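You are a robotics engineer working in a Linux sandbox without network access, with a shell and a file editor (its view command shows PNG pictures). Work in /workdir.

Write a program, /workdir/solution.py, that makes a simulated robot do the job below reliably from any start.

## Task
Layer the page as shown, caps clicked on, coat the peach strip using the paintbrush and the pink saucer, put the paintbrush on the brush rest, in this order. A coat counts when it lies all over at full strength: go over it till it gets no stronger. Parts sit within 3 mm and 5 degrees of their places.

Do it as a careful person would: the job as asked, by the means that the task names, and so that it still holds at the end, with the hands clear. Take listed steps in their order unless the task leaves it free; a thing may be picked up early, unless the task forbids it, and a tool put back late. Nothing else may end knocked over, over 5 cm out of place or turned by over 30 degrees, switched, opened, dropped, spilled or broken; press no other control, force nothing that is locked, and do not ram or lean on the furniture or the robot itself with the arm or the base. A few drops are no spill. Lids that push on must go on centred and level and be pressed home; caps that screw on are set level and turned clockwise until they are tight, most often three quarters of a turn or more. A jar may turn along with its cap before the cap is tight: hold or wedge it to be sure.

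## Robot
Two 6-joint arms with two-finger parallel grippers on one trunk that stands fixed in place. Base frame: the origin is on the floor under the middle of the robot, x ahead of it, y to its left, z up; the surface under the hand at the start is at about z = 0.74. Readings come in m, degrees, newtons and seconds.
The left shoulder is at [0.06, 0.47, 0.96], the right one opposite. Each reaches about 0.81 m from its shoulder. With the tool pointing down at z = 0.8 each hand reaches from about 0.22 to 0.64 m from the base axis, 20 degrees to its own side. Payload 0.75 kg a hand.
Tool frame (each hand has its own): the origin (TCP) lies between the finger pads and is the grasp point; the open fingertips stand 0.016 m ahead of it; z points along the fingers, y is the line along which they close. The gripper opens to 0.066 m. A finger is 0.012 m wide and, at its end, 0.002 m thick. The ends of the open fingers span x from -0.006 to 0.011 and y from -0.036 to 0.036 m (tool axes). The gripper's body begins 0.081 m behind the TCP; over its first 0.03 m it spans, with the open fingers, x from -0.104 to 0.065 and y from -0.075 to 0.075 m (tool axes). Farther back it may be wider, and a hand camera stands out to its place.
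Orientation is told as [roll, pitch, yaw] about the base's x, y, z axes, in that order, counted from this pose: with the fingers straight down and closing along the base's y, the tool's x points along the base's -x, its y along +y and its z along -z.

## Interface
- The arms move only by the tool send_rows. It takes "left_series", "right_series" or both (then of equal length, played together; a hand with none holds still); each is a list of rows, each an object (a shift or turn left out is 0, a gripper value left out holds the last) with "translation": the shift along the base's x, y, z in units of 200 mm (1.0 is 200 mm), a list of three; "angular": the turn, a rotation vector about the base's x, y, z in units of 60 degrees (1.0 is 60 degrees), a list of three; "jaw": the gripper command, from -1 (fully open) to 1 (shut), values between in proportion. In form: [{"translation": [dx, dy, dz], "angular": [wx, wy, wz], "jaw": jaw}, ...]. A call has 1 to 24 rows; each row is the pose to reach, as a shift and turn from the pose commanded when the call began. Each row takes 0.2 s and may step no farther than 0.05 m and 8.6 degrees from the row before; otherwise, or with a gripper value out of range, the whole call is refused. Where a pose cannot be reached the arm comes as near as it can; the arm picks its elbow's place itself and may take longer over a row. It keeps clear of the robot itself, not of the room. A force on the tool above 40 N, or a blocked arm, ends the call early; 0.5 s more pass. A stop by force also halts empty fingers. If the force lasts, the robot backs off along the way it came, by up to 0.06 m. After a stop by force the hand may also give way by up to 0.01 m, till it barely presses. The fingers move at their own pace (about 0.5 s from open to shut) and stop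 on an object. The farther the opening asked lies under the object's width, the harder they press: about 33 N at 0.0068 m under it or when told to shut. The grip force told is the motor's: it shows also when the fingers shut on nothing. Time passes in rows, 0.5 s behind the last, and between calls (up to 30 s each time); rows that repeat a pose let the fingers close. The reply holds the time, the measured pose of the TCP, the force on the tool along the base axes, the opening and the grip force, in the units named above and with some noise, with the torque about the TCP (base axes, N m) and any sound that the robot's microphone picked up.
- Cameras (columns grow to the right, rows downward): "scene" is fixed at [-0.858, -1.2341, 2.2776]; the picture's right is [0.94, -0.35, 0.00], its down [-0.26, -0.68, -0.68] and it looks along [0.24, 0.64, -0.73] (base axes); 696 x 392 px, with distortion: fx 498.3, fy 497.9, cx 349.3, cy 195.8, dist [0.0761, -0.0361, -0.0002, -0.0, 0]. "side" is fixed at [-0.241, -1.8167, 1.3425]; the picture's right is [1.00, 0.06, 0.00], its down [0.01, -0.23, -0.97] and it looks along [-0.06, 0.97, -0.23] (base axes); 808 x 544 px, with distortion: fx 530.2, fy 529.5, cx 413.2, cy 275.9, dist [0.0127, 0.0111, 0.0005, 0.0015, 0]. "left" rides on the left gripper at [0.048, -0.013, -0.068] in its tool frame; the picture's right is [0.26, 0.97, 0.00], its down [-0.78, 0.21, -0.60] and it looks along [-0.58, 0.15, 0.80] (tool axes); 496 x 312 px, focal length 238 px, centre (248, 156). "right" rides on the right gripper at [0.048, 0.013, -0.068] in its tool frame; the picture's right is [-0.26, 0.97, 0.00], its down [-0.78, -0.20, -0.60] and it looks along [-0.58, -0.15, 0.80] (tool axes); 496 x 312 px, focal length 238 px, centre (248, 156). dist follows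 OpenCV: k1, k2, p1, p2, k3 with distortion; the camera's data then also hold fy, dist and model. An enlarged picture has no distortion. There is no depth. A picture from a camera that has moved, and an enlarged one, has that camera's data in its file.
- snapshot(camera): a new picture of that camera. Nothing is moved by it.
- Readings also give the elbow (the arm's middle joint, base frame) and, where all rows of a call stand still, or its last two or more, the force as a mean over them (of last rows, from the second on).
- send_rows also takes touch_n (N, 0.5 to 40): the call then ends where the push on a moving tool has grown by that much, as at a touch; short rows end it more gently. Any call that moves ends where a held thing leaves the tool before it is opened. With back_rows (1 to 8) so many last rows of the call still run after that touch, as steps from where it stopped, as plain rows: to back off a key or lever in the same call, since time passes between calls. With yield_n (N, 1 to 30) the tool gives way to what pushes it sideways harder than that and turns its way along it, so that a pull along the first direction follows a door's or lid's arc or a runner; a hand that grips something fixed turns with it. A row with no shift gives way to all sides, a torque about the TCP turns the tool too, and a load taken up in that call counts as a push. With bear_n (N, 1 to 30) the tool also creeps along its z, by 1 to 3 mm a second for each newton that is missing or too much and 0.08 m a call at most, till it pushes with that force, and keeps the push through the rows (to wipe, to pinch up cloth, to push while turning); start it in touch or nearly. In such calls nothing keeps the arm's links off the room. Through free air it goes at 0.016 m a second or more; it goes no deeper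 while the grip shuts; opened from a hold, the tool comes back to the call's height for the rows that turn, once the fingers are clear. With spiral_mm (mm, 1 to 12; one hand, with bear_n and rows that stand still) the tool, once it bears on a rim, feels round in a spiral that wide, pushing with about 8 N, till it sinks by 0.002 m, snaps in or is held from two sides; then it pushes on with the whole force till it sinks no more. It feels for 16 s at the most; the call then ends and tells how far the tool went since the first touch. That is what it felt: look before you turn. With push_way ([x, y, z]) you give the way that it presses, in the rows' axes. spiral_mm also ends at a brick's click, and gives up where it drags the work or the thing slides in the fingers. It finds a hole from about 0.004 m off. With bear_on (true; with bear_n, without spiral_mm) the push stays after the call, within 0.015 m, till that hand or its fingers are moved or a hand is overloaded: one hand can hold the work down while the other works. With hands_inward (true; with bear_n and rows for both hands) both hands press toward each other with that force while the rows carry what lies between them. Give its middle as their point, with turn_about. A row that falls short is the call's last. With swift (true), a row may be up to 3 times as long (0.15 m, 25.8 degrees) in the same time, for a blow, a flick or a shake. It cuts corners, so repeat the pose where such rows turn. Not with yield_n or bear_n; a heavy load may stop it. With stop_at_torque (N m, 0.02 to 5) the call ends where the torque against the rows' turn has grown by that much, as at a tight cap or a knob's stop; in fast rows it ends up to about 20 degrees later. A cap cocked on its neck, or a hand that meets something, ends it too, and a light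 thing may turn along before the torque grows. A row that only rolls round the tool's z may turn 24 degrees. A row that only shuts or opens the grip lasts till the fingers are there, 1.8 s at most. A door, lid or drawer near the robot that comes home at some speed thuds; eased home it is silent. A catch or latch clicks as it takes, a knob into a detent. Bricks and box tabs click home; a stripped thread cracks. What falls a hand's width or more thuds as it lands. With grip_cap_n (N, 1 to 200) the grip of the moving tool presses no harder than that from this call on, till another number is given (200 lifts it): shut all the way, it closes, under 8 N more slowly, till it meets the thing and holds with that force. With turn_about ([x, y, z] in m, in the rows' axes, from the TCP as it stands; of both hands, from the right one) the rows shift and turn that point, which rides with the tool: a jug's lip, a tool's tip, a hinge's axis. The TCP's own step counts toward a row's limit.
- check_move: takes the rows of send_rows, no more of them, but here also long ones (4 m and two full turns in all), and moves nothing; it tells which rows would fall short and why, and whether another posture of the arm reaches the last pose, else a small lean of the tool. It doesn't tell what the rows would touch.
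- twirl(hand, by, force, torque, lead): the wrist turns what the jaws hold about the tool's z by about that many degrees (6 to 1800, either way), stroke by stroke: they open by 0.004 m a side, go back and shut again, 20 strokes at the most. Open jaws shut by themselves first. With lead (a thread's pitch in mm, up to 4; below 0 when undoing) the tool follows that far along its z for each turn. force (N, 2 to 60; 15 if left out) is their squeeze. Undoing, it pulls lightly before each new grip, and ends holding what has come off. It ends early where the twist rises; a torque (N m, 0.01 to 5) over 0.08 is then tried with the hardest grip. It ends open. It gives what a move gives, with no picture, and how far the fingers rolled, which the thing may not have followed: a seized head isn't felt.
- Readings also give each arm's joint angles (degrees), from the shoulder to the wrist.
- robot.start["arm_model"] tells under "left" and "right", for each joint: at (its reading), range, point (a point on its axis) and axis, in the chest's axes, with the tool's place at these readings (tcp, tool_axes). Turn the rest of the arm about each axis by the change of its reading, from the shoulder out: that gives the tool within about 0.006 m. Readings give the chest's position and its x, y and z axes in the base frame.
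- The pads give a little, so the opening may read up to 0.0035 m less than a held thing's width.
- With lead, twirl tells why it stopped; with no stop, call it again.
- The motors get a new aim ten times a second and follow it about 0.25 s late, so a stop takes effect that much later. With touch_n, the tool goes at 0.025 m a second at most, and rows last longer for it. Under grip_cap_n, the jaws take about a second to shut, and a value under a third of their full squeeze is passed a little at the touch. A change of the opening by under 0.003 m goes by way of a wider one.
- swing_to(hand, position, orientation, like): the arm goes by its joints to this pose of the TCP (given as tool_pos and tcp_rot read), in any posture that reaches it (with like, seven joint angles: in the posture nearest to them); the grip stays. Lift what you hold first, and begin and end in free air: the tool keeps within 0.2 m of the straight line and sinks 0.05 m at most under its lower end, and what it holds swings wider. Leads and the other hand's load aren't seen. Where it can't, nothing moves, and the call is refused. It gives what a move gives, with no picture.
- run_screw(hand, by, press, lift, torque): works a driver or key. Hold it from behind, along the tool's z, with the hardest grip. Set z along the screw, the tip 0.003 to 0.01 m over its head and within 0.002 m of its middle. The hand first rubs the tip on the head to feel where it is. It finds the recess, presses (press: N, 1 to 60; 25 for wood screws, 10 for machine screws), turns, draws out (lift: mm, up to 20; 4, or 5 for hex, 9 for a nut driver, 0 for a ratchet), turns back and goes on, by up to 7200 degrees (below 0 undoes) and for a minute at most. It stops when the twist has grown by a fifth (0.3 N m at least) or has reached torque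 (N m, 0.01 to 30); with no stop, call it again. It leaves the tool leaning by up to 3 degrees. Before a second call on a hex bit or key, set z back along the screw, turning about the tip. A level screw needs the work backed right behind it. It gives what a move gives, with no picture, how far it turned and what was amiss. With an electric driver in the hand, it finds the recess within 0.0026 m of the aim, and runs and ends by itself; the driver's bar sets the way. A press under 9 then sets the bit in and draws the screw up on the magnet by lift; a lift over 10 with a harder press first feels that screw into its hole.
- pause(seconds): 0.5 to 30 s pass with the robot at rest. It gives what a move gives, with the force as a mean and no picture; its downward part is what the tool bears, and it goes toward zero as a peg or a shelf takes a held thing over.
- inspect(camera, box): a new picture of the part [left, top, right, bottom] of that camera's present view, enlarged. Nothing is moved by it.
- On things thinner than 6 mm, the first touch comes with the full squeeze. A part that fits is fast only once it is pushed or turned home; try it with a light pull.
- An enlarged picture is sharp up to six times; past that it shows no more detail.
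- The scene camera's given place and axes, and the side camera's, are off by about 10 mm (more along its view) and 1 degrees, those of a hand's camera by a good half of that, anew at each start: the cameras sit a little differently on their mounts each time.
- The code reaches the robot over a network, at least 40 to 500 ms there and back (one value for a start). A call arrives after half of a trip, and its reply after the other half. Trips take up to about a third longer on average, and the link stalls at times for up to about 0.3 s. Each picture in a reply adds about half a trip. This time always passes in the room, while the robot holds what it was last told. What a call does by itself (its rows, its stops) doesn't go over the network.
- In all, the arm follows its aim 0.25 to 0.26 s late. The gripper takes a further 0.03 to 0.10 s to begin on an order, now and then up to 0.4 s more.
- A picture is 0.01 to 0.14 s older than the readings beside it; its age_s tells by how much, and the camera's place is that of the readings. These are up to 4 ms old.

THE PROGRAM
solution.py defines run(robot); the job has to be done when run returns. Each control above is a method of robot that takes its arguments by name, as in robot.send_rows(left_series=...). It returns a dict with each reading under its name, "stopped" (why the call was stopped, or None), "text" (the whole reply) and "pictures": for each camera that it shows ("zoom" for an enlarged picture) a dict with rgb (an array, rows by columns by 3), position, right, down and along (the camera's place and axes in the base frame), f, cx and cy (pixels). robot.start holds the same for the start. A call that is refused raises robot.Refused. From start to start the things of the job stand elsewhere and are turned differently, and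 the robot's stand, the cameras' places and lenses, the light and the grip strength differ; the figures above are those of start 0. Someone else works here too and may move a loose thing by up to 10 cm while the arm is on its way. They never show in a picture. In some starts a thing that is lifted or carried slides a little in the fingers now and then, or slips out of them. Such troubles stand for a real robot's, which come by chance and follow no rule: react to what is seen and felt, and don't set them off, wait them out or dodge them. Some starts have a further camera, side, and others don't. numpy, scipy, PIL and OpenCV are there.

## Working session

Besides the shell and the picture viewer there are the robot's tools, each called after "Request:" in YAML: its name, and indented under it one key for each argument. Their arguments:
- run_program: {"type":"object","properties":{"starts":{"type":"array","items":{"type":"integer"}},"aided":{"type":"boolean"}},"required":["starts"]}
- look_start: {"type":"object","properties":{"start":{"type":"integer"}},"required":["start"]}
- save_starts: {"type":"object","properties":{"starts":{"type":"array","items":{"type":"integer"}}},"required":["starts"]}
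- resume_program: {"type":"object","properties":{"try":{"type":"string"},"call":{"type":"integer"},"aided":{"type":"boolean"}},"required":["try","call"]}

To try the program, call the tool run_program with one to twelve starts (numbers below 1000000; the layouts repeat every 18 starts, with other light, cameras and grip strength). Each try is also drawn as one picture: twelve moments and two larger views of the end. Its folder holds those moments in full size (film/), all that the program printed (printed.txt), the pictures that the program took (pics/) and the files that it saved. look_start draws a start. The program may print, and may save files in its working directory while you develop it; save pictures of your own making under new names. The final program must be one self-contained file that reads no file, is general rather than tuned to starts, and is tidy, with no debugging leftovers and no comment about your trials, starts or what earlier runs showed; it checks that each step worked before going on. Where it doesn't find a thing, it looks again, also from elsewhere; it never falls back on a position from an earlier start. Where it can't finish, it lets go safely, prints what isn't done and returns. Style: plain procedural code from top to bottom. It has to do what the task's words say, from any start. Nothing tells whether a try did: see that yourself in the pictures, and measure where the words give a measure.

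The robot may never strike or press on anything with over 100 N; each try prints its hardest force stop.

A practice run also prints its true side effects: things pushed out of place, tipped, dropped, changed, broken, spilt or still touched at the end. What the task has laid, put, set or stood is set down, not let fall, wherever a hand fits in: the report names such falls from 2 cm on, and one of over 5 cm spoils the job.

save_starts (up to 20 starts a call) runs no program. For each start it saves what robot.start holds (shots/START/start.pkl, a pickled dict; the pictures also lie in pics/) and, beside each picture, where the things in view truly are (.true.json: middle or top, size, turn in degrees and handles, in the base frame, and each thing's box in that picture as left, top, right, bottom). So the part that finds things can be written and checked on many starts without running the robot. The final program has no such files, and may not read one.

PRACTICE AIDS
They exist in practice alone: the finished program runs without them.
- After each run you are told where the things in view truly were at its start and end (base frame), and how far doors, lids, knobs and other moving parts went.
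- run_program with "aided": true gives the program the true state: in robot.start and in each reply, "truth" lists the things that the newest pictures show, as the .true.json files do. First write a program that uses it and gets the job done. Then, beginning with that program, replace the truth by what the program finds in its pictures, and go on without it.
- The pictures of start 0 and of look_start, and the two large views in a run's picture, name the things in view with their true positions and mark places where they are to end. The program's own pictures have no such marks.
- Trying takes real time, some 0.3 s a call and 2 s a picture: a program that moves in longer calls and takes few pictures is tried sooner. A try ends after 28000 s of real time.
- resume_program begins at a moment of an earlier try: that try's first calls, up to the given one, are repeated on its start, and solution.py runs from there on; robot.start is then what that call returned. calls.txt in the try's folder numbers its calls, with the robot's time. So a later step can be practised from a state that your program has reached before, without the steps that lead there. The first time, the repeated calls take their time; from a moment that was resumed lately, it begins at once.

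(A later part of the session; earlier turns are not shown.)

```bash
cd /workdir; python3 -c "
import json,glob
for s in range(18):
    seen={}
    print('==',s, sorted(p.split('_')[-1] for p in glob.glob(f'shots/{s}/pics/*.png')))
    for f in glob.glob(f'shots/{s}/pics/*.true.json'):
        for t in json.load(open(f))['things']:
            k=(t['name'],tuple(t.get('centre',t.get('top'))))
            seen[k]=t
    for k in sorted(seen):
        t=seen[k]
        if 'bristles' in k[0]: continue
        print('  ',k[0],k[1],t.get('size'),t.get('yaw'),t.get('tilt'),t.get('foot_top_z'))
"
```

```text
== 0 ['left.png', 'right.png', 'scene.png', 'side.png']
   black strip (0.44, 0.355, 0.763) [0.036, 0.2, 0.004] -90.0 0 [0.761, 0.765]
   black strip (0.44, 0.425, 0.763) [0.036, 0.2, 0.004] -90.0 0 [0.761, 0.765]
   blue strip (0.44, -0.1, 0.763) [0.056, 0.2, 0.004] -90.0 0 [0.761, 0.765]
   blue strip (0.44, 0.275, 0.763) [0.056, 0.2, 0.004] -90.0 0 [0.761, 0.765]
   brown work board (0.44, 0.05, 0.755) [0.84, 0.3, 0.03] -90.0 0 [0.74, 0.77]
   brush rest (0.415, -0.185, 0.765) [0.04, 0.2] 90.0 None None
   journal with brass posts (0.44, 0.05, 0.765) [0.146, 0.21, 0.032] -90.0 0 [0.749, 0.781]
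   paintbrush (0.514, -0.193, 0.769) [0.192, 0.021, 0.013] 171.0 3 [0.757, 0.78]
   peach strip (0.44, 0.188, 0.763) [0.058, 0.2, 0.004] -90.0 0 [0.761, 0.765]
   pink saucer (0.496, -0.38, 0.753) [0.08, 0.08, 0.013] 12.0 14 [0.736, 0.771]
   post cap (0.283, 0.088, 0.747) [0.014, 0.014, 0.012] 86.0 89 [0.739, 0.755]
   post cap (0.407, -0.405, 0.746) [0.014, 0.014, 0.012] 103.0 0 [0.74, 0.752]
   post cap (0.461, -0.264, 0.755) [0.014, 0.014, 0.012] 53.0 0 [0.749, 0.761]
   post cap (0.49, -0.226, 0.755) [0.014, 0.014, 0.012] -106.0 0 [0.749, 0.761]
   post cap (0.576, -0.062, 0.755) [0.014, 0.014, 0.012] -141.0 0 [0.749, 0.761]
== 1 ['left.png', 'right.png', 'scene.png', 'side.png']
   black strip (0.49, 0.305, 0.763) [0.036, 0.2, 0.004] -90.0 0 [0.761, 0.765]
   black strip (0.49, 0.375, 0.763) [0.036, 0.2, 0.004] -90.0 0 [0.761, 0.765]
   blue strip (0.49, -0.15, 0.763) [0.056, 0.2, 0.004] -90.0 0 [0.761, 0.765]
   blue strip (0.49, 0.225, 0.763) [0.056, 0.2, 0.004] -90.0 0 [0.761, 0.765]
   brown work board (0.49, 0.0, 0.755) [0.84, 0.3, 0.03] -90.0 0 [0.74, 0.77]
   brush rest (0.465, -0.235, 0.765) [0.04, 0.2] 90.0 None None
   journal with brass posts (0.49, 0.0, 0.765) [0.146, 0.21, 0.032] -90.0 0 [0.749, 0.781]
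   paintbrush (0.467, -0.235, 0.77) [0.192, 0.021, 0.013] 0.0 1 [0.763, 0.778]
   peach strip (0.49, 0.138, 0.763) [0.058, 0.2, 0.004] -90.0 0 [0.761, 0.765]
   pink saucer (0.575, -0.388, 0.755) [0.08, 0.08, 0.013] -132.0 0 [0.749, 0.762]
   post cap (0.322, -0.239, 0.746) [0.014, 0.014, 0.012] -135.0 0 [0.74, 0.752]
   post cap (0.333, -0.177, 0.747) [0.014, 0.014, 0.012] -97.0 87 [0.737, 0.756]
   post cap (0.389, -0.484, 0.746) [0.014, 0.014, 0.012] 69.0 0 [0.74, 0.752]
   post cap (0.586, -0.211, 0.755) [0.014, 0.014, 0.012] -135.0 0 [0.749, 0.761]
   post cap (0.589, -0.256, 0.755) [0.014, 0.014, 0.012] -31.0 0 [0.749, 0.761]
== 2 ['left.png', 'right.png', 'scene.png', 'side.png']
   black strip (0.49, 0.305, 0.763) [0.036, 0.2, 0.004] -90.0 0 [0.761, 0.765]
   black strip (0.49, 0.375, 0.763) [0.036, 0.2, 0.004] -90.0 0 [0.761, 0.765]
   blue strip (0.49, -0.15, 0.763) [0.056, 0.2, 0.004] -90.0 0 [0.761, 0.765]
   blue strip (0.49, 0.225, 0.763) [0.056, 0.2, 0.004] -90.0 0 [0.761, 0.765]
   brush rest (0.465, -0.235, 0.765) [0.04, 0.2] 90.0 None None
   journal with brass posts (0.49, 0.0, 0.765) [0.146, 0.21, 0.032] -90.0 0 [0.749, 0.781]
   paintbrush (0.401, -0.204, 0.764) [0.192, 0.021, 0.013] -145.0 9 [0.743, 0.784]
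   peach strip (0.49, 0.138, 0.763) [0.058, 0.2, 0.004] -90.0 0 [0.761, 0.765]
   pink saucer (0.616, -0.378, 0.755) [0.08, 0.08, 0.013] 93.0 0 [0.749, 0.762]
   post cap (0.322, -0.111, 0.746) [0.014, 0.014, 0.012] 43.0 0 [0.74, 0.752]
   post cap (0.347, 0.003, 0.755) [0.014, 0.014, 0.012] 123.0 0 [0.749, 0.761]
   post cap (0.363, -0.404, 0.755) [0.014, 0.014, 0.012] -13.0 0 [0.749, 0.761]
   post cap (0.442, -0.213, 0.755) [0.014, 0.014, 0.012] -42.0 0 [0.749, 0.761]
   post cap (0.506, -0.407, 0.755) [0.014, 0.014, 0.012] -1.0 0 [0.749, 0.761]
   post cap (0.639, -0.155, 0.755) [0.014, 0.014, 0.012] -166.0 0 [0.749, 0.761]
== 3 ['left.png', 'right.png', 'scene.png', 'side.png']
   black strip (0.54, 0.355, 0.763) [0.036, 0.2, 0.004] -90.0 0 [0.761, 0.765]
   black strip (0.54, 0.425, 0.763) [0.036, 0.2, 0.004] -90.0 0 [0.761, 0.765]
   blue strip (0.54, -0.1, 0.763) [0.056, 0.2, 0.004] -90.0 0 [0.761, 0.765]
   blue strip (0.54, 0.275, 0.763) [0.056, 0.2, 0.004] -90.0 0 [0.761, 0.765]
   brown work board (0.54, 0.05, 0.755) [0.84, 0.3, 0.03] -90.0 0 [0.74, 0.77]
   brush rest (0.515, -0.185, 0.765) [0.04, 0.2] 90.0 None None
   journal with brass posts (0.54, 0.05, 0.765) [0.146, 0.21, 0.032] -90.0 0 [0.749, 0.781]
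   paintbrush (0.517, -0.187, 0.756) [0.192, 0.021, 0.013] -36.0 1 [0.748, 0.763]
   peach strip (0.54, 0.188, 0.763) [0.058, 0.2, 0.004] -90.0 0 [0.761, 0.765]
   pink saucer (0.665, -0.299, 0.755) [0.08, 0.08, 0.013] 25.0 0 [0.749, 0.762]
   post cap (0.416, -0.14, 0.755) [0.014, 0.014, 0.012] 175.0 0 [0.749, 0.761]
== 4 ['left.png', 'right.png', 'scene.png', 'side.png']
   black strip (0.54, 0.255, 0.763) [0.036, 0.2, 0.004] -90.0 0 [0.761, 0.765]
   black strip (0.54, 0.325, 0.763) [0.036, 0.2, 0.004] -90.0 0 [0.761, 0.765]
   blue strip (0.54, -0.2, 0.763) [0.056, 0.2, 0.004] -90.0 0 [0.761, 0.765]
   blue strip (0.54, 0.175, 0.763) [0.056, 0.2, 0.004] -90.0 0 [0.761, 0.765]
   brown work board (0.54, -0.05, 0.755) [0.84, 0.3, 0.03] -90.0 0 [0.74, 0.77]
   brush rest (0.515, -0.285, 0.765) [0.04, 0.2] 90.0 None None
   journal with brass posts (0.54, -0.05, 0.765) [0.146, 0.21, 0.032] -90.0 0 [0.749, 0.781]
   paintbrush (0.517, -0.285, 0.77) [0.192, 0.021, 0.013] 0.0 1 [0.763, 0.778]
   peach strip (0.54, 0.088, 0.763) [0.058, 0.2, 0.004] -90.0 0 [0.761, 0.765]
   pink saucer (0.682, -0.378, 0.755) [0.08, 0.08, 0.013] -63.0 0 [0.749, 0.762]
   post cap (0.354, -0.07, 0.746) [0.014, 0.014, 0.012] -26.0 0 [0.74, 0.752]
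   post cap (0.402, -0.341, 0.755) [0.014, 0.014, 0.012] 114.0 0 [0.749, 0.761]
   post cap (0.407, -0.379, 0.755) [0.014, 0.014, 0.012] -78.0 0 [0.749, 0.761]
   post cap (0.443, -0.146, 0.755) [0.014, 0.014, 0.012] -25.0 0 [0.749, 0.761]
   post cap (0.571, -0.253, 0.755) [0.014, 0.014, 0.012] 94.0 0 [0.749, 0.761]
   post cap (0.608, -0.264, 0.755) [0.014, 0.014, 0.012] -167.0 0 [0.749, 0.761]
== 5 ['left.png', 'right.png', 'scene.png', 'side.png']
   black strip (0.49, 0.405, 0.763) [0.036, 0.2, 0.004] -90.0 0 [0.761, 0.765]
   black strip (0.49, 0.475, 0.763) [0.036, 0.2, 0.004] -90.0 0 [0.761, 0.765]
   blue strip (0.49, -0.05, 0.763) [0.056, 0.2, 0.004] -90.0 0 [0.761, 0.765]
   blue strip (0.49, 0.325, 0.763) [0.056, 0.2, 0.004] -90.0 0 [0.761, 0.765]
   brown work board (0.49, 0.1, 0.755) [0.84, 0.3, 0.03] -90.0 0 [0.74, 0.77]
   brush rest (0.465, -0.135, 0.765) [0.04, 0.2] 90.0 None None
   journal with brass posts (0.49, 0.1, 0.765) [0.146, 0.21, 0.032] -90.0 0 [0.749, 0.781]
   paintbrush (0.573, -0.145, 0.756) [0.192, 0.021, 0.013] -141.0 1 [0.748, 0.763]
   peach strip (0.49, 0.238, 0.763) [0.058, 0.2, 0.004] -90.0 0 [0.761, 0.765]
   pink saucer (0.522, -0.335, 0.752) [0.08, 0.08, 0.013] 40.0 12 [0.735, 0.77]
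   post cap (0.345, -0.277, 0.755) [0.014, 0.014, 0.012] -168.0 0 [0.749, 0.761]
   post cap (0.35, -0.151, 0.755) [0.014, 0.014, 0.012] -38.0 0 [0.749, 0.761]
   post cap (0.459, -0.158, 0.755) [0.014, 0.014, 0.012] 164.0 0 [0.749, 0.761]
   post cap (0.476, 0.0, 0.755) [0.014, 0.014, 0.012] -128.0 0 [0.749, 0.761]
   post cap (0.635, -0.116, 0.755) [0.014, 0.014, 0.012] 89.0 0 [0.749, 0.761]
== 6 ['left.png', 'right.png', 'scene.png', 'side.png']
   black strip (0.49, 0.305, 0.763) [0.036, 0.2, 0.004] -90.0 0 [0.761, 0.765]
   black strip (0.49, 0.375, 0.763) [0.036, 0.2, 0.004] -90.0 0 [0.761, 0.765]
   blue strip (0.49, -0.15, 0.763) [0.056, 0.2, 0.004] -90.0 0 [0.761, 0.765]
   blue strip (0.49, 0.225, 0.763) [0.056, 0.2, 0.004] -90.0 0 [0.761, 0.765]
   brush rest (0.465, -0.235, 0.765) [0.04, 0.2] 90.0 None None
   journal with brass posts (0.49, 0.0, 0.765) [0.146, 0.21, 0.032] -90.0 0 [0.749, 0.781]
   paintbrush (0.449, -0.259, 0.761) [0.192, 0.021, 0.013] 94.0 6 [0.745, 0.777]
   peach strip (0.49, 0.138, 0.763) [0.058, 0.2, 0.004] -90.0 0 [0.761, 0.765]
   pink saucer (0.596, -0.29, 0.755) [0.08, 0.08, 0.013] 135.0 0 [0.749, 0.762]
   post cap (0.325, -0.012, 0.746) [0.014, 0.014, 0.012] 132.0 0 [0.74, 0.752]
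   post cap (0.351, -0.262, 0.755) [0.014, 0.014, 0.012] 68.0 0 [0.749, 0.761]
   post cap (0.361, -0.354, 0.755) [0.014, 0.014, 0.012] 15.0 0 [0.749, 0.761]
   post cap (0.376, -0.481, 0.746) [0.014, 0.014, 0.012] -81.0 0 [0.74, 0.752]
   post cap (0.469, -0.222, 0.755) [0.014, 0.014, 0.012] 47.0 0 [0.749, 0.761]
   post cap (0.482, -0.477, 0.746) [0.014, 0.014, 0.012] -177.0 0 [0.74, 0.752]
== 7 ['left.png', 'right.png', 'scene.png', 'side.png']
   black strip (0.44, 0.305, 0.763) [0.036, 0.2, 0.004] -90.0 0 [0.761, 0.765]
   black strip (0.44, 0.375, 0.763) [0.036, 0.2, 0.004] -90.0 0 [0.761, 0.765]
   blue strip (0.44, -0.15, 0.763) [0.056, 0.2, 0.004] -90.0 0 [0.761, 0.765]
   blue strip (0.44, 0.225, 0.763) [0.056, 0.2, 0.004] -90.0 0 [0.761, 0.765]
   brown work board (0.44, 0.0, 0.755) [0.84, 0.3, 0.03] -90.0 0 [0.74, 0.77]
   brush rest (0.415, -0.235, 0.765) [0.04, 0.2] 90.0 None None
   journal with brass posts (0.44, 0.0, 0.765) [0.146, 0.21, 0.032] -90.0 0 [0.749, 0.781]
   paintbrush (0.507, -0.237, 0.768) [0.192, 0.021, 0.013] -178.0 3 [0.757, 0.78]
   peach strip (0.44, 0.138, 0.763) [0.058, 0.2, 0.004] -90.0 0 [0.761, 0.765]
   pink saucer (0.536, -0.257, 0.755) [0.08, 0.08, 0.013] -26.0 0 [0.749, 0.762]
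   post cap (0.258, -0.231, 0.746) [0.014, 0.014, 0.012] 174.0 0 [0.74, 0.752]
   post cap (0.27, -0.086, 0.746) [0.014, 0.014, 0.012] 153.0 0 [0.74, 0.752]
   post cap (0.282, -0.367, 0.746) [0.014, 0.014, 0.012] -81.0 0 [0.74, 0.752]
   post cap (0.435, -0.28, 0.755) [0.014, 0.014, 0.012] 103.0 0 [0.749, 0.761]
   post cap (0.501, -0.371, 0.755) [0.014, 0.014, 0.012] -179.0 0 [0.749, 0.761]
== 8 ['left.png', 'right.png', 'scene.png', 'side.png']
   black strip (0.44, 0.355, 0.763) [0.036, 0.2, 0.004] -90.0 0 [0.761, 0.765]
   black strip (0.44, 0.425, 0.763) [0.036, 0.2, 0.004] -90.0 0 [0.761, 0.765]
   blue strip (0.44, -0.1, 0.763) [0.056, 0.2, 0.004] -90.0 0 [0.761, 0.765]
   blue strip (0.44, 0.275, 0.763) [0.056, 0.2, 0.004] -90.0 0 [0.761, 0.765]
   brown work board (0.44, 0.05, 0.755) [0.84, 0.3, 0.03] -90.0 0 [0.74, 0.77]
   brush rest (0.415, -0.185, 0.765) [0.04, 0.2] 90.0 None None
   journal with brass posts (0.44, 0.05, 0.765) [0.146, 0.21, 0.032] -90.0 0 [0.749, 0.781]
   paintbrush (0.509, -0.177, 0.764) [0.192, 0.021, 0.013] 2.0 8 [0.744, 0.784]
   peach strip (0.44, 0.188, 0.763) [0.058, 0.2, 0.004] -90.0 0 [0.761, 0.765]
   pink saucer (0.523, -0.314, 0.755) [0.08, 0.08, 0.013] 86.0 0 [0.749, 0.762]
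   post cap (0.342, -0.16, 0.755) [0.014, 0.014, 0.012] -129.0 0 [0.749, 0.761]
   post cap (0.442, -0.427, 0.746) [0.014, 0.014, 0.012] 128.0 0 [0.74, 0.752]
   post cap (0.45, -0.047, 0.755) [0.014, 0.014, 0.012] -80.0 0 [0.749, 0.761]
   post cap (0.5, -0.435, 0.746) [0.014, 0.014, 0.012] -55.0 0 [0.74, 0.752]
   post cap (0.609, -0.109, 0.746) [0.014, 0.014, 0.012] -122.0 180 [0.74, 0.752]
   post cap (0.611, -0.286, 0.746) [0.014, 0.014, 0.012] -39.0 180 [0.74, 0.752]
== 9 ['left.png', 'right.png', 'scene.png', 'side.png']
   black strip (0.44, 0.405, 0.763) [0.036, 0.2, 0.004] -90.0 0 [0.761, 0.765]
   black strip (0.44, 0.475, 0.763) [0.036, 0.2, 0.004] -90.0 0 [0.761, 0.765]
   blue strip (0.44, -0.05, 0.763) [0.056, 0.2, 0.004] -90.0 0 [0.761, 0.765]
   blue strip (0.44, 0.325, 0.763) [0.056, 0.2, 0.004] -90.0 0 [0.761, 0.765]
   brown work board (0.44, 0.1, 0.755) [0.84, 0.3, 0.03] -90.0 0 [0.74, 0.77]
   brush rest (0.415, -0.135, 0.765) [0.04, 0.2] 90.0 None None
   journal with brass posts (0.44, 0.1, 0.765) [0.146, 0.21, 0.032] -90.0 0 [0.749, 0.781]
   paintbrush (0.48, -0.097, 0.768) [0.192, 0.021, 0.013] -91.0 9 [0.746, 0.789]
   peach strip (0.44, 0.238, 0.763) [0.058, 0.2, 0.004] -90.0 0 [0.761, 0.765]
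   pink saucer (0.543, -0.258, 0.755) [0.08, 0.08, 0.013] -5.0 0 [0.749, 0.762]
   post cap (0.258, -0.305, 0.746) [0.014, 0.014, 0.012] 6.0 0 [0.74, 0.752]
   post cap (0.302, 0.048, 0.755) [0.014, 0.014, 0.012] 56.0 0 [0.749, 0.761]
   post cap (0.316, -0.366, 0.746) [0.014, 0.014, 0.012] 112.0 0 [0.74, 0.752]
   post cap (0.431, -0.181, 0.755) [0.014, 0.014, 0.012] -144.0 0 [0.749, 0.761]
   post cap (0.528, -0.142, 0.755) [0.014, 0.014, 0.012] 1.0 0 [0.749, 0.761]
   post cap (0.583, -0.092, 0.755) [0.014, 0.014, 0.012] 61.0 0 [0.749, 0.761]
== 10 ['left.png', 'right.png', 'scene.png', 'side.png']
   black strip (0.49, 0.405, 0.763) [0.036, 0.2, 0.004] -90.0 0 [0.761, 0.765]
   black strip (0.49, 0.475, 0.763) [0.036, 0.2, 0.004] -90.0 0 [0.761, 0.765]
   blue strip (0.49, -0.05, 0.763) [0.056, 0.2, 0.004] -90.0 0 [0.761, 0.765]
   blue strip (0.49, 0.325, 0.763) [0.056, 0.2, 0.004] -90.0 0 [0.761, 0.765]
   brown work board (0.49, 0.1, 0.755) [0.84, 0.3, 0.03] -90.0 0 [0.74, 0.77]
   brush rest (0.465, -0.135, 0.765) [0.04, 0.2] 90.0 None None
   journal with brass posts (0.49, 0.1, 0.765) [0.146, 0.21, 0.032] -90.0 0 [0.749, 0.781]
   paintbrush (0.467, -0.135, 0.77) [0.192, 0.021, 0.013] 0.0 1 [0.763, 0.778]
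   peach strip (0.49, 0.238, 0.763) [0.058, 0.2, 0.004] -90.0 0 [0.761, 0.765]
   pink saucer (0.441, -0.41, 0.746) [0.08, 0.08, 0.013] -107.0 0 [0.74, 0.753]
   post cap (0.307, -0.286, 0.746) [0.014, 0.014, 0.012] 145.0 0 [0.74, 0.752]
   post cap (0.322, -0.182, 0.746) [0.014, 0.014, 0.012] -65.0 180 [0.74, 0.752]
   post cap (0.363, 0.017, 0.755) [0.014, 0.014, 0.012] -173.0 0 [0.749, 0.761]
   post cap (0.426, -0.168, 0.755) [0.014, 0.014, 0.012] 41.0 0 [0.749, 0.761]
   post cap (0.557, 0.001, 0.755) [0.014, 0.014, 0.012] -44.0 0 [0.749, 0.761]
   post cap (0.605, -0.196, 0.755) [0.014, 0.014, 0.012] 157.0 0 [0.749, 0.761]
== 11 ['left.png', 'right.png', 'scene.png', 'side.png']
   black strip (0.49, 0.355, 0.763) [0.036, 0.2, 0.004] -90.0 0 [0.761, 0.765]
   black strip (0.49, 0.425, 0.763) [0.036, 0.2, 0.004] -90.0 0 [0.761, 0.765]
   blue strip (0.49, -0.1, 0.763) [0.056, 0.2, 0.004] -90.0 0 [0.761, 0.765]
   blue strip (0.49, 0.275, 0.763) [0.056, 0.2, 0.004] -90.0 0 [0.761, 0.765]
   brown work board (0.49, 0.05, 0.755) [0.84, 0.3, 0.03] -90.0 0 [0.74, 0.77]
   brush rest (0.465, -0.185, 0.765) [0.04, 0.2] 90.0 None None
   journal with brass posts (0.49, 0.05, 0.765) [0.146, 0.21, 0.032] -90.0 0 [0.749, 0.781]
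   paintbrush (0.467, -0.185, 0.77) [0.192, 0.021, 0.013] 0.0 1 [0.763, 0.778]
   peach strip (0.49, 0.188, 0.763) [0.058, 0.2, 0.004] -90.0 0 [0.761, 0.765]
   pink saucer (0.466, -0.317, 0.755) [0.08, 0.08, 0.013] -73.0 0 [0.749, 0.762]
   post cap (0.347, -0.052, 0.755) [0.014, 0.014, 0.012] -47.0 0 [0.749, 0.761]
   post cap (0.357, -0.423, 0.746) [0.014, 0.014, 0.012] -149.0 0 [0.74, 0.752]
   post cap (0.412, -0.217, 0.755) [0.014, 0.014, 0.012] -72.0 0 [0.749, 0.761]
   post cap (0.418, -0.049, 0.755) [0.014, 0.014, 0.012] 71.0 0 [0.749, 0.761]
   post cap (0.508, -0.421, 0.746) [0.014, 0.014, 0.012] 11.0 0 [0.74, 0.752]
   post cap (0.555, -0.05, 0.755) [0.014, 0.014, 0.012] -117.0 0 [0.749, 0.761]
== 12 ['left.png', 'right.png', 'scene.png', 'side.png']
   black strip (0.49, 0.305, 0.763) [0.036, 0.2, 0.004] -90.0 0 [0.761, 0.765]
   black strip (0.49, 0.375, 0.763) [0.036, 0.2, 0.004] -90.0 0 [0.761, 0.765]
   blue strip (0.49, -0.15, 0.763) [0.056, 0.2, 0.004] -90.0 0 [0.761, 0.765]
   blue strip (0.49, 0.225, 0.763) [0.056, 0.2, 0.004] -90.0 0 [0.761, 0.765]
   brush rest (0.465, -0.235, 0.765) [0.04, 0.2] 90.0 None None
   journal with brass posts (0.49, 0.0, 0.765) [0.146, 0.21, 0.032] -90.0 0 [0.749, 0.781]
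   paintbrush (0.377, -0.25, 0.761) [0.192, 0.021, 0.013] 50.0 14 [0.741, 0.781]
   peach strip (0.49, 0.138, 0.763) [0.058, 0.2, 0.004] -90.0 0 [0.761, 0.765]
   pink saucer (0.625, -0.353, 0.755) [0.08, 0.08, 0.013] 136.0 0 [0.749, 0.762]
   post cap (0.404, -0.207, 0.755) [0.014, 0.014, 0.012] -119.0 0 [0.749, 0.762]
   post cap (0.421, -0.501, 0.746) [0.014, 0.014, 0.012] -67.0 0 [0.74, 0.752]
   post cap (0.454, -0.234, 0.755) [0.014, 0.014, 0.012] 68.0 0 [0.749, 0.761]
   post cap (0.479, -0.39, 0.755) [0.014, 0.014, 0.012] 75.0 0 [0.749, 0.761]
   post cap (0.544, -0.367, 0.755) [0.014, 0.014, 0.012] 110.0 0 [0.749, 0.761]
   post cap (0.63, -0.235, 0.755) [0.014, 0.014, 0.012] 103.0 0 [0.749, 0.761]
== 13 ['left.png', 'right.png', 'scene.png', 'side.png']
   black strip (0.54, 0.455, 0.763) [0.036, 0.2, 0.004] -90.0 0 [0.761, 0.765]
   black strip (0.54, 0.525, 0.763) [0.036, 0.2, 0.004] -90.0 0 [0.761, 0.765]
   blue strip (0.54, 0.0, 0.763) [0.056, 0.2, 0.004] -90.0 0 [0.761, 0.765]
   blue strip (0.54, 0.375, 0.763) [0.056, 0.2, 0.004] -90.0 0 [0.761, 0.765]
   brush rest (0.515, -0.085, 0.765) [0.04, 0.2] 90.0 None None
   journal with brass posts (0.54, 0.15, 0.765) [0.146, 0.21, 0.032] -90.0 0 [0.749, 0.781]
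   paintbrush (0.482, -0.06, 0.768) [0.192, 0.021, 0.013] -38.0 8 [0.757, 0.779]
   peach strip (0.54, 0.288, 0.763) [0.058, 0.2, 0.004] -90.0 0 [0.761, 0.765]
   pink saucer (0.573, -0.202, 0.755) [0.08, 0.08, 0.013] -112.0 0 [0.749, 0.762]
   post cap (0.362, 0.115, 0.746) [0.014, 0.014, 0.012] -33.0 0 [0.74, 0.752]
   post cap (0.364, 0.009, 0.746) [0.014, 0.014, 0.012] 94.0 0 [0.74, 0.752]
   post cap (0.425, -0.262, 0.755) [0.014, 0.014, 0.012] 142.0 0 [0.749, 0.761]
   post cap (0.431, -0.106, 0.755) [0.014, 0.014, 0.012] 98.0 0 [0.749, 0.761]
   post cap (0.561, -0.125, 0.755) [0.014, 0.014, 0.012] -168.0 0 [0.749, 0.761]
== 14 ['left.png', 'right.png', 'scene.png', 'side.png']
   black strip (0.44, 0.455, 0.763) [0.036, 0.2, 0.004] -90.0 0 [0.761, 0.765]
   black strip (0.44, 0.525, 0.763) [0.036, 0.2, 0.004] -90.0 0 [0.761, 0.765]
   blue strip (0.44, 0.0, 0.763) [0.056, 0.2, 0.004] -90.0 0 [0.761, 0.765]
   blue strip (0.44, 0.375, 0.763) [0.056, 0.2, 0.004] -90.0 0 [0.761, 0.765]
   brown work board (0.44, 0.15, 0.755) [0.84, 0.3, 0.03] -90.0 0 [0.74, 0.77]
   brush rest (0.415, -0.085, 0.765) [0.04, 0.2] 90.0 None None
   journal with brass posts (0.44, 0.15, 0.765) [0.146, 0.21, 0.032] -90.0 0 [0.749, 0.781]
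   paintbrush (0.417, -0.085, 0.77) [0.192, 0.021, 0.013] 0.0 1 [0.763, 0.778]
   peach strip (0.44, 0.288, 0.763) [0.058, 0.2, 0.004] -90.0 0 [0.761, 0.765]
   pink saucer (0.508, -0.239, 0.755) [0.08, 0.08, 0.013] -80.0 0 [0.749, 0.762]
   post cap (0.256, -0.195, 0.746) [0.014, 0.014, 0.012] -147.0 0 [0.74, 0.752]
   post cap (0.299, -0.203, 0.755) [0.014, 0.014, 0.012] -5.0 0 [0.749, 0.761]
   post cap (0.309, -0.262, 0.755) [0.014, 0.014, 0.012] -159.0 0 [0.749, 0.761]
   post cap (0.314, -0.056, 0.755) [0.014, 0.014, 0.012] 66.0 0 [0.749, 0.761]
   post cap (0.39, -0.261, 0.755) [0.014, 0.014, 0.012] -16.0 0 [0.749, 0.761]
   post cap (0.584, 0.015, 0.755) [0.014, 0.014, 0.012] 67.0 0 [0.749, 0.761]
== 15 ['left.png', 'right.png', 'scene.png', 'side.png']
   black strip (0.44, 0.255, 0.763) [0.036, 0.2, 0.004] -90.0 0 [0.761, 0.765]
   black strip (0.44, 0.325, 0.763) [0.036, 0.2, 0.004] -90.0 0 [0.761, 0.765]
   blue strip (0.44, -0.2, 0.763) [0.056, 0.2, 0.004] -90.0 0 [0.761, 0.765]
   blue strip (0.44, 0.175, 0.763) [0.056, 0.2, 0.004] -90.0 0 [0.761, 0.765]
   brown work board (0.44, -0.05, 0.755) [0.84, 0.3, 0.03] -90.0 0 [0.74, 0.77]
   brush rest (0.415, -0.285, 0.765) [0.04, 0.2] 90.0 None None
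   journal with brass posts (0.44, -0.05, 0.765) [0.146, 0.21, 0.032] -90.0 0 [0.749, 0.781]
   paintbrush (0.477, -0.254, 0.767) [0.192, 0.021, 0.013] -88.0 8 [0.746, 0.787]
   peach strip (0.44, 0.088, 0.763) [0.058, 0.2, 0.004] -90.0 0 [0.761, 0.765]
   pink saucer (0.534, -0.426, 0.755) [0.08, 0.08, 0.013] 76.0 0 [0.749, 0.762]
   post cap (0.259, -0.385, 0.746) [0.014, 0.014, 0.012] 51.0 0 [0.74, 0.752]
   post cap (0.297, -0.28, 0.755) [0.014, 0.014, 0.012] -79.0 0 [0.749, 0.761]
   post cap (0.312, -0.227, 0.755) [0.014, 0.014, 0.012] 151.0 0 [0.749, 0.761]
   post cap (0.334, -0.529, 0.746) [0.014, 0.014, 0.012] -168.0 0 [0.74, 0.752]
   post cap (0.581, -0.184, 0.755) [0.014, 0.014, 0.012] 71.0 0 [0.749, 0.761]
   post cap (0.584, -0.153, 0.755) [0.014, 0.014, 0.012] -29.0 0 [0.749, 0.761]
== 16 ['left.png', 'right.png', 'scene.png', 'side.png']
   black strip (0.49, 0.355, 0.763) [0.036, 0.2, 0.004] -90.0 0 [0.761, 0.765]
   black strip (0.49, 0.425, 0.763) [0.036, 0.2, 0.004] -90.0 0 [0.761, 0.765]
   blue strip (0.49, -0.1, 0.763) [0.056, 0.2, 0.004] -90.0 0 [0.761, 0.765]
   blue strip (0.49, 0.275, 0.763) [0.056, 0.2, 0.004] -90.0 0 [0.761, 0.765]
   brush rest (0.465, -0.185, 0.765) [0.04, 0.2] 90.0 None None
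   journal with brass posts (0.49, 0.05, 0.765) [0.146, 0.21, 0.032] -90.0 0 [0.749, 0.781]
   paintbrush (0.574, -0.192, 0.761) [0.192, 0.021, 0.013] 125.0 9 [0.744, 0.779]
   peach strip (0.49, 0.188, 0.763) [0.058, 0.2, 0.004] -90.0 0 [0.761, 0.765]
   pink saucer (0.5, -0.391, 0.752) [0.08, 0.08, 0.013] 86.0 10 [0.738, 0.766]
   post cap (0.343, -0.365, 0.755) [0.014, 0.014, 0.012] 126.0 0 [0.749, 0.761]
   post cap (0.345, -0.324, 0.755) [0.014, 0.014, 0.012] 20.0 0 [0.749, 0.761]
   post cap (0.49, -0.278, 0.755) [0.014, 0.014, 0.012] 164.0 0 [0.749, 0.761]
   post cap (0.556, -0.308, 0.755) [0.014, 0.014, 0.012] 166.0 0 [0.749, 0.761]
   post cap (0.588, -0.302, 0.755) [0.014, 0.014, 0.012] 6.0 0 [0.749, 0.761]
   post cap (0.625, -0.194, 0.755) [0.014, 0.014, 0.012] -167.0 0 [0.749, 0.761]
== 17 ['left.png', 'right.png', 'scene.png', 'side.png']
   black strip (0.44, 0.255, 0.763) [0.036, 0.2, 0.004] -90.0 0 [0.761, 0.765]
   black strip (0.44, 0.325, 0.763) [0.036, 0.2, 0.004] -90.0 0 [0.761, 0.765]
   blue strip (0.44, -0.2, 0.763) [0.056, 0.2, 0.004] -90.0 0 [0.761, 0.765]
   blue strip (0.44, 0.175, 0.763) [0.056, 0.2, 0.004] -90.0 0 [0.761, 0.765]
   brown work board (0.44, -0.05, 0.755) [0.84, 0.3, 0.03] -90.0 0 [0.74, 0.77]
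   brush rest (0.415, -0.285, 0.765) [0.04, 0.2] 90.0 None None
   journal with brass posts (0.44, -0.05, 0.765) [0.146, 0.21, 0.032] -90.0 0 [0.749, 0.781]
   paintbrush (0.314, -0.316, 0.756) [0.192, 0.021, 0.013] 102.0 1 [0.748, 0.763]
   peach strip (0.44, 0.088, 0.763) [0.058, 0.2, 0.004] -90.0 0 [0.761, 0.765]
   pink saucer (0.508, -0.412, 0.755) [0.08, 0.08, 0.013] 165.0 0 [0.749, 0.762]
   post cap (0.265, -0.243, 0.746) [0.014, 0.014, 0.012] -118.0 0 [0.74, 0.752]
   post cap (0.27, -0.159, 0.746) [0.014, 0.014, 0.012] -47.0 0 [0.74, 0.752]
   post cap (0.323, -0.524, 0.746) [0.014, 0.014, 0.012] 4.0 0 [0.74, 0.752]
   post cap (0.363, -0.53, 0.746) [0.014, 0.014, 0.012] -10.0 0 [0.74, 0.752]
   post cap (0.555, -0.486, 0.746) [0.014, 0.014, 0.012] 33.0 0 [0.74, 0.752]
```

```bash
cd /workdir; mkdir -p view; python3 -c "
import cv2,numpy as np
for cam,n in (('left','l'),('right','r')):
  for part in range(2):
    ims=[cv2.imread(f'shots/{s}/pics/000_{cam}.png') for s in range(part*9,part*9+9)]
    cv2.imwrite(f'view/m_{n}{part}.png',np.vstack([np.hstack(ims[i*3:i*3+3]) for i in range(3)]))
"
```

```text
(no output)
```

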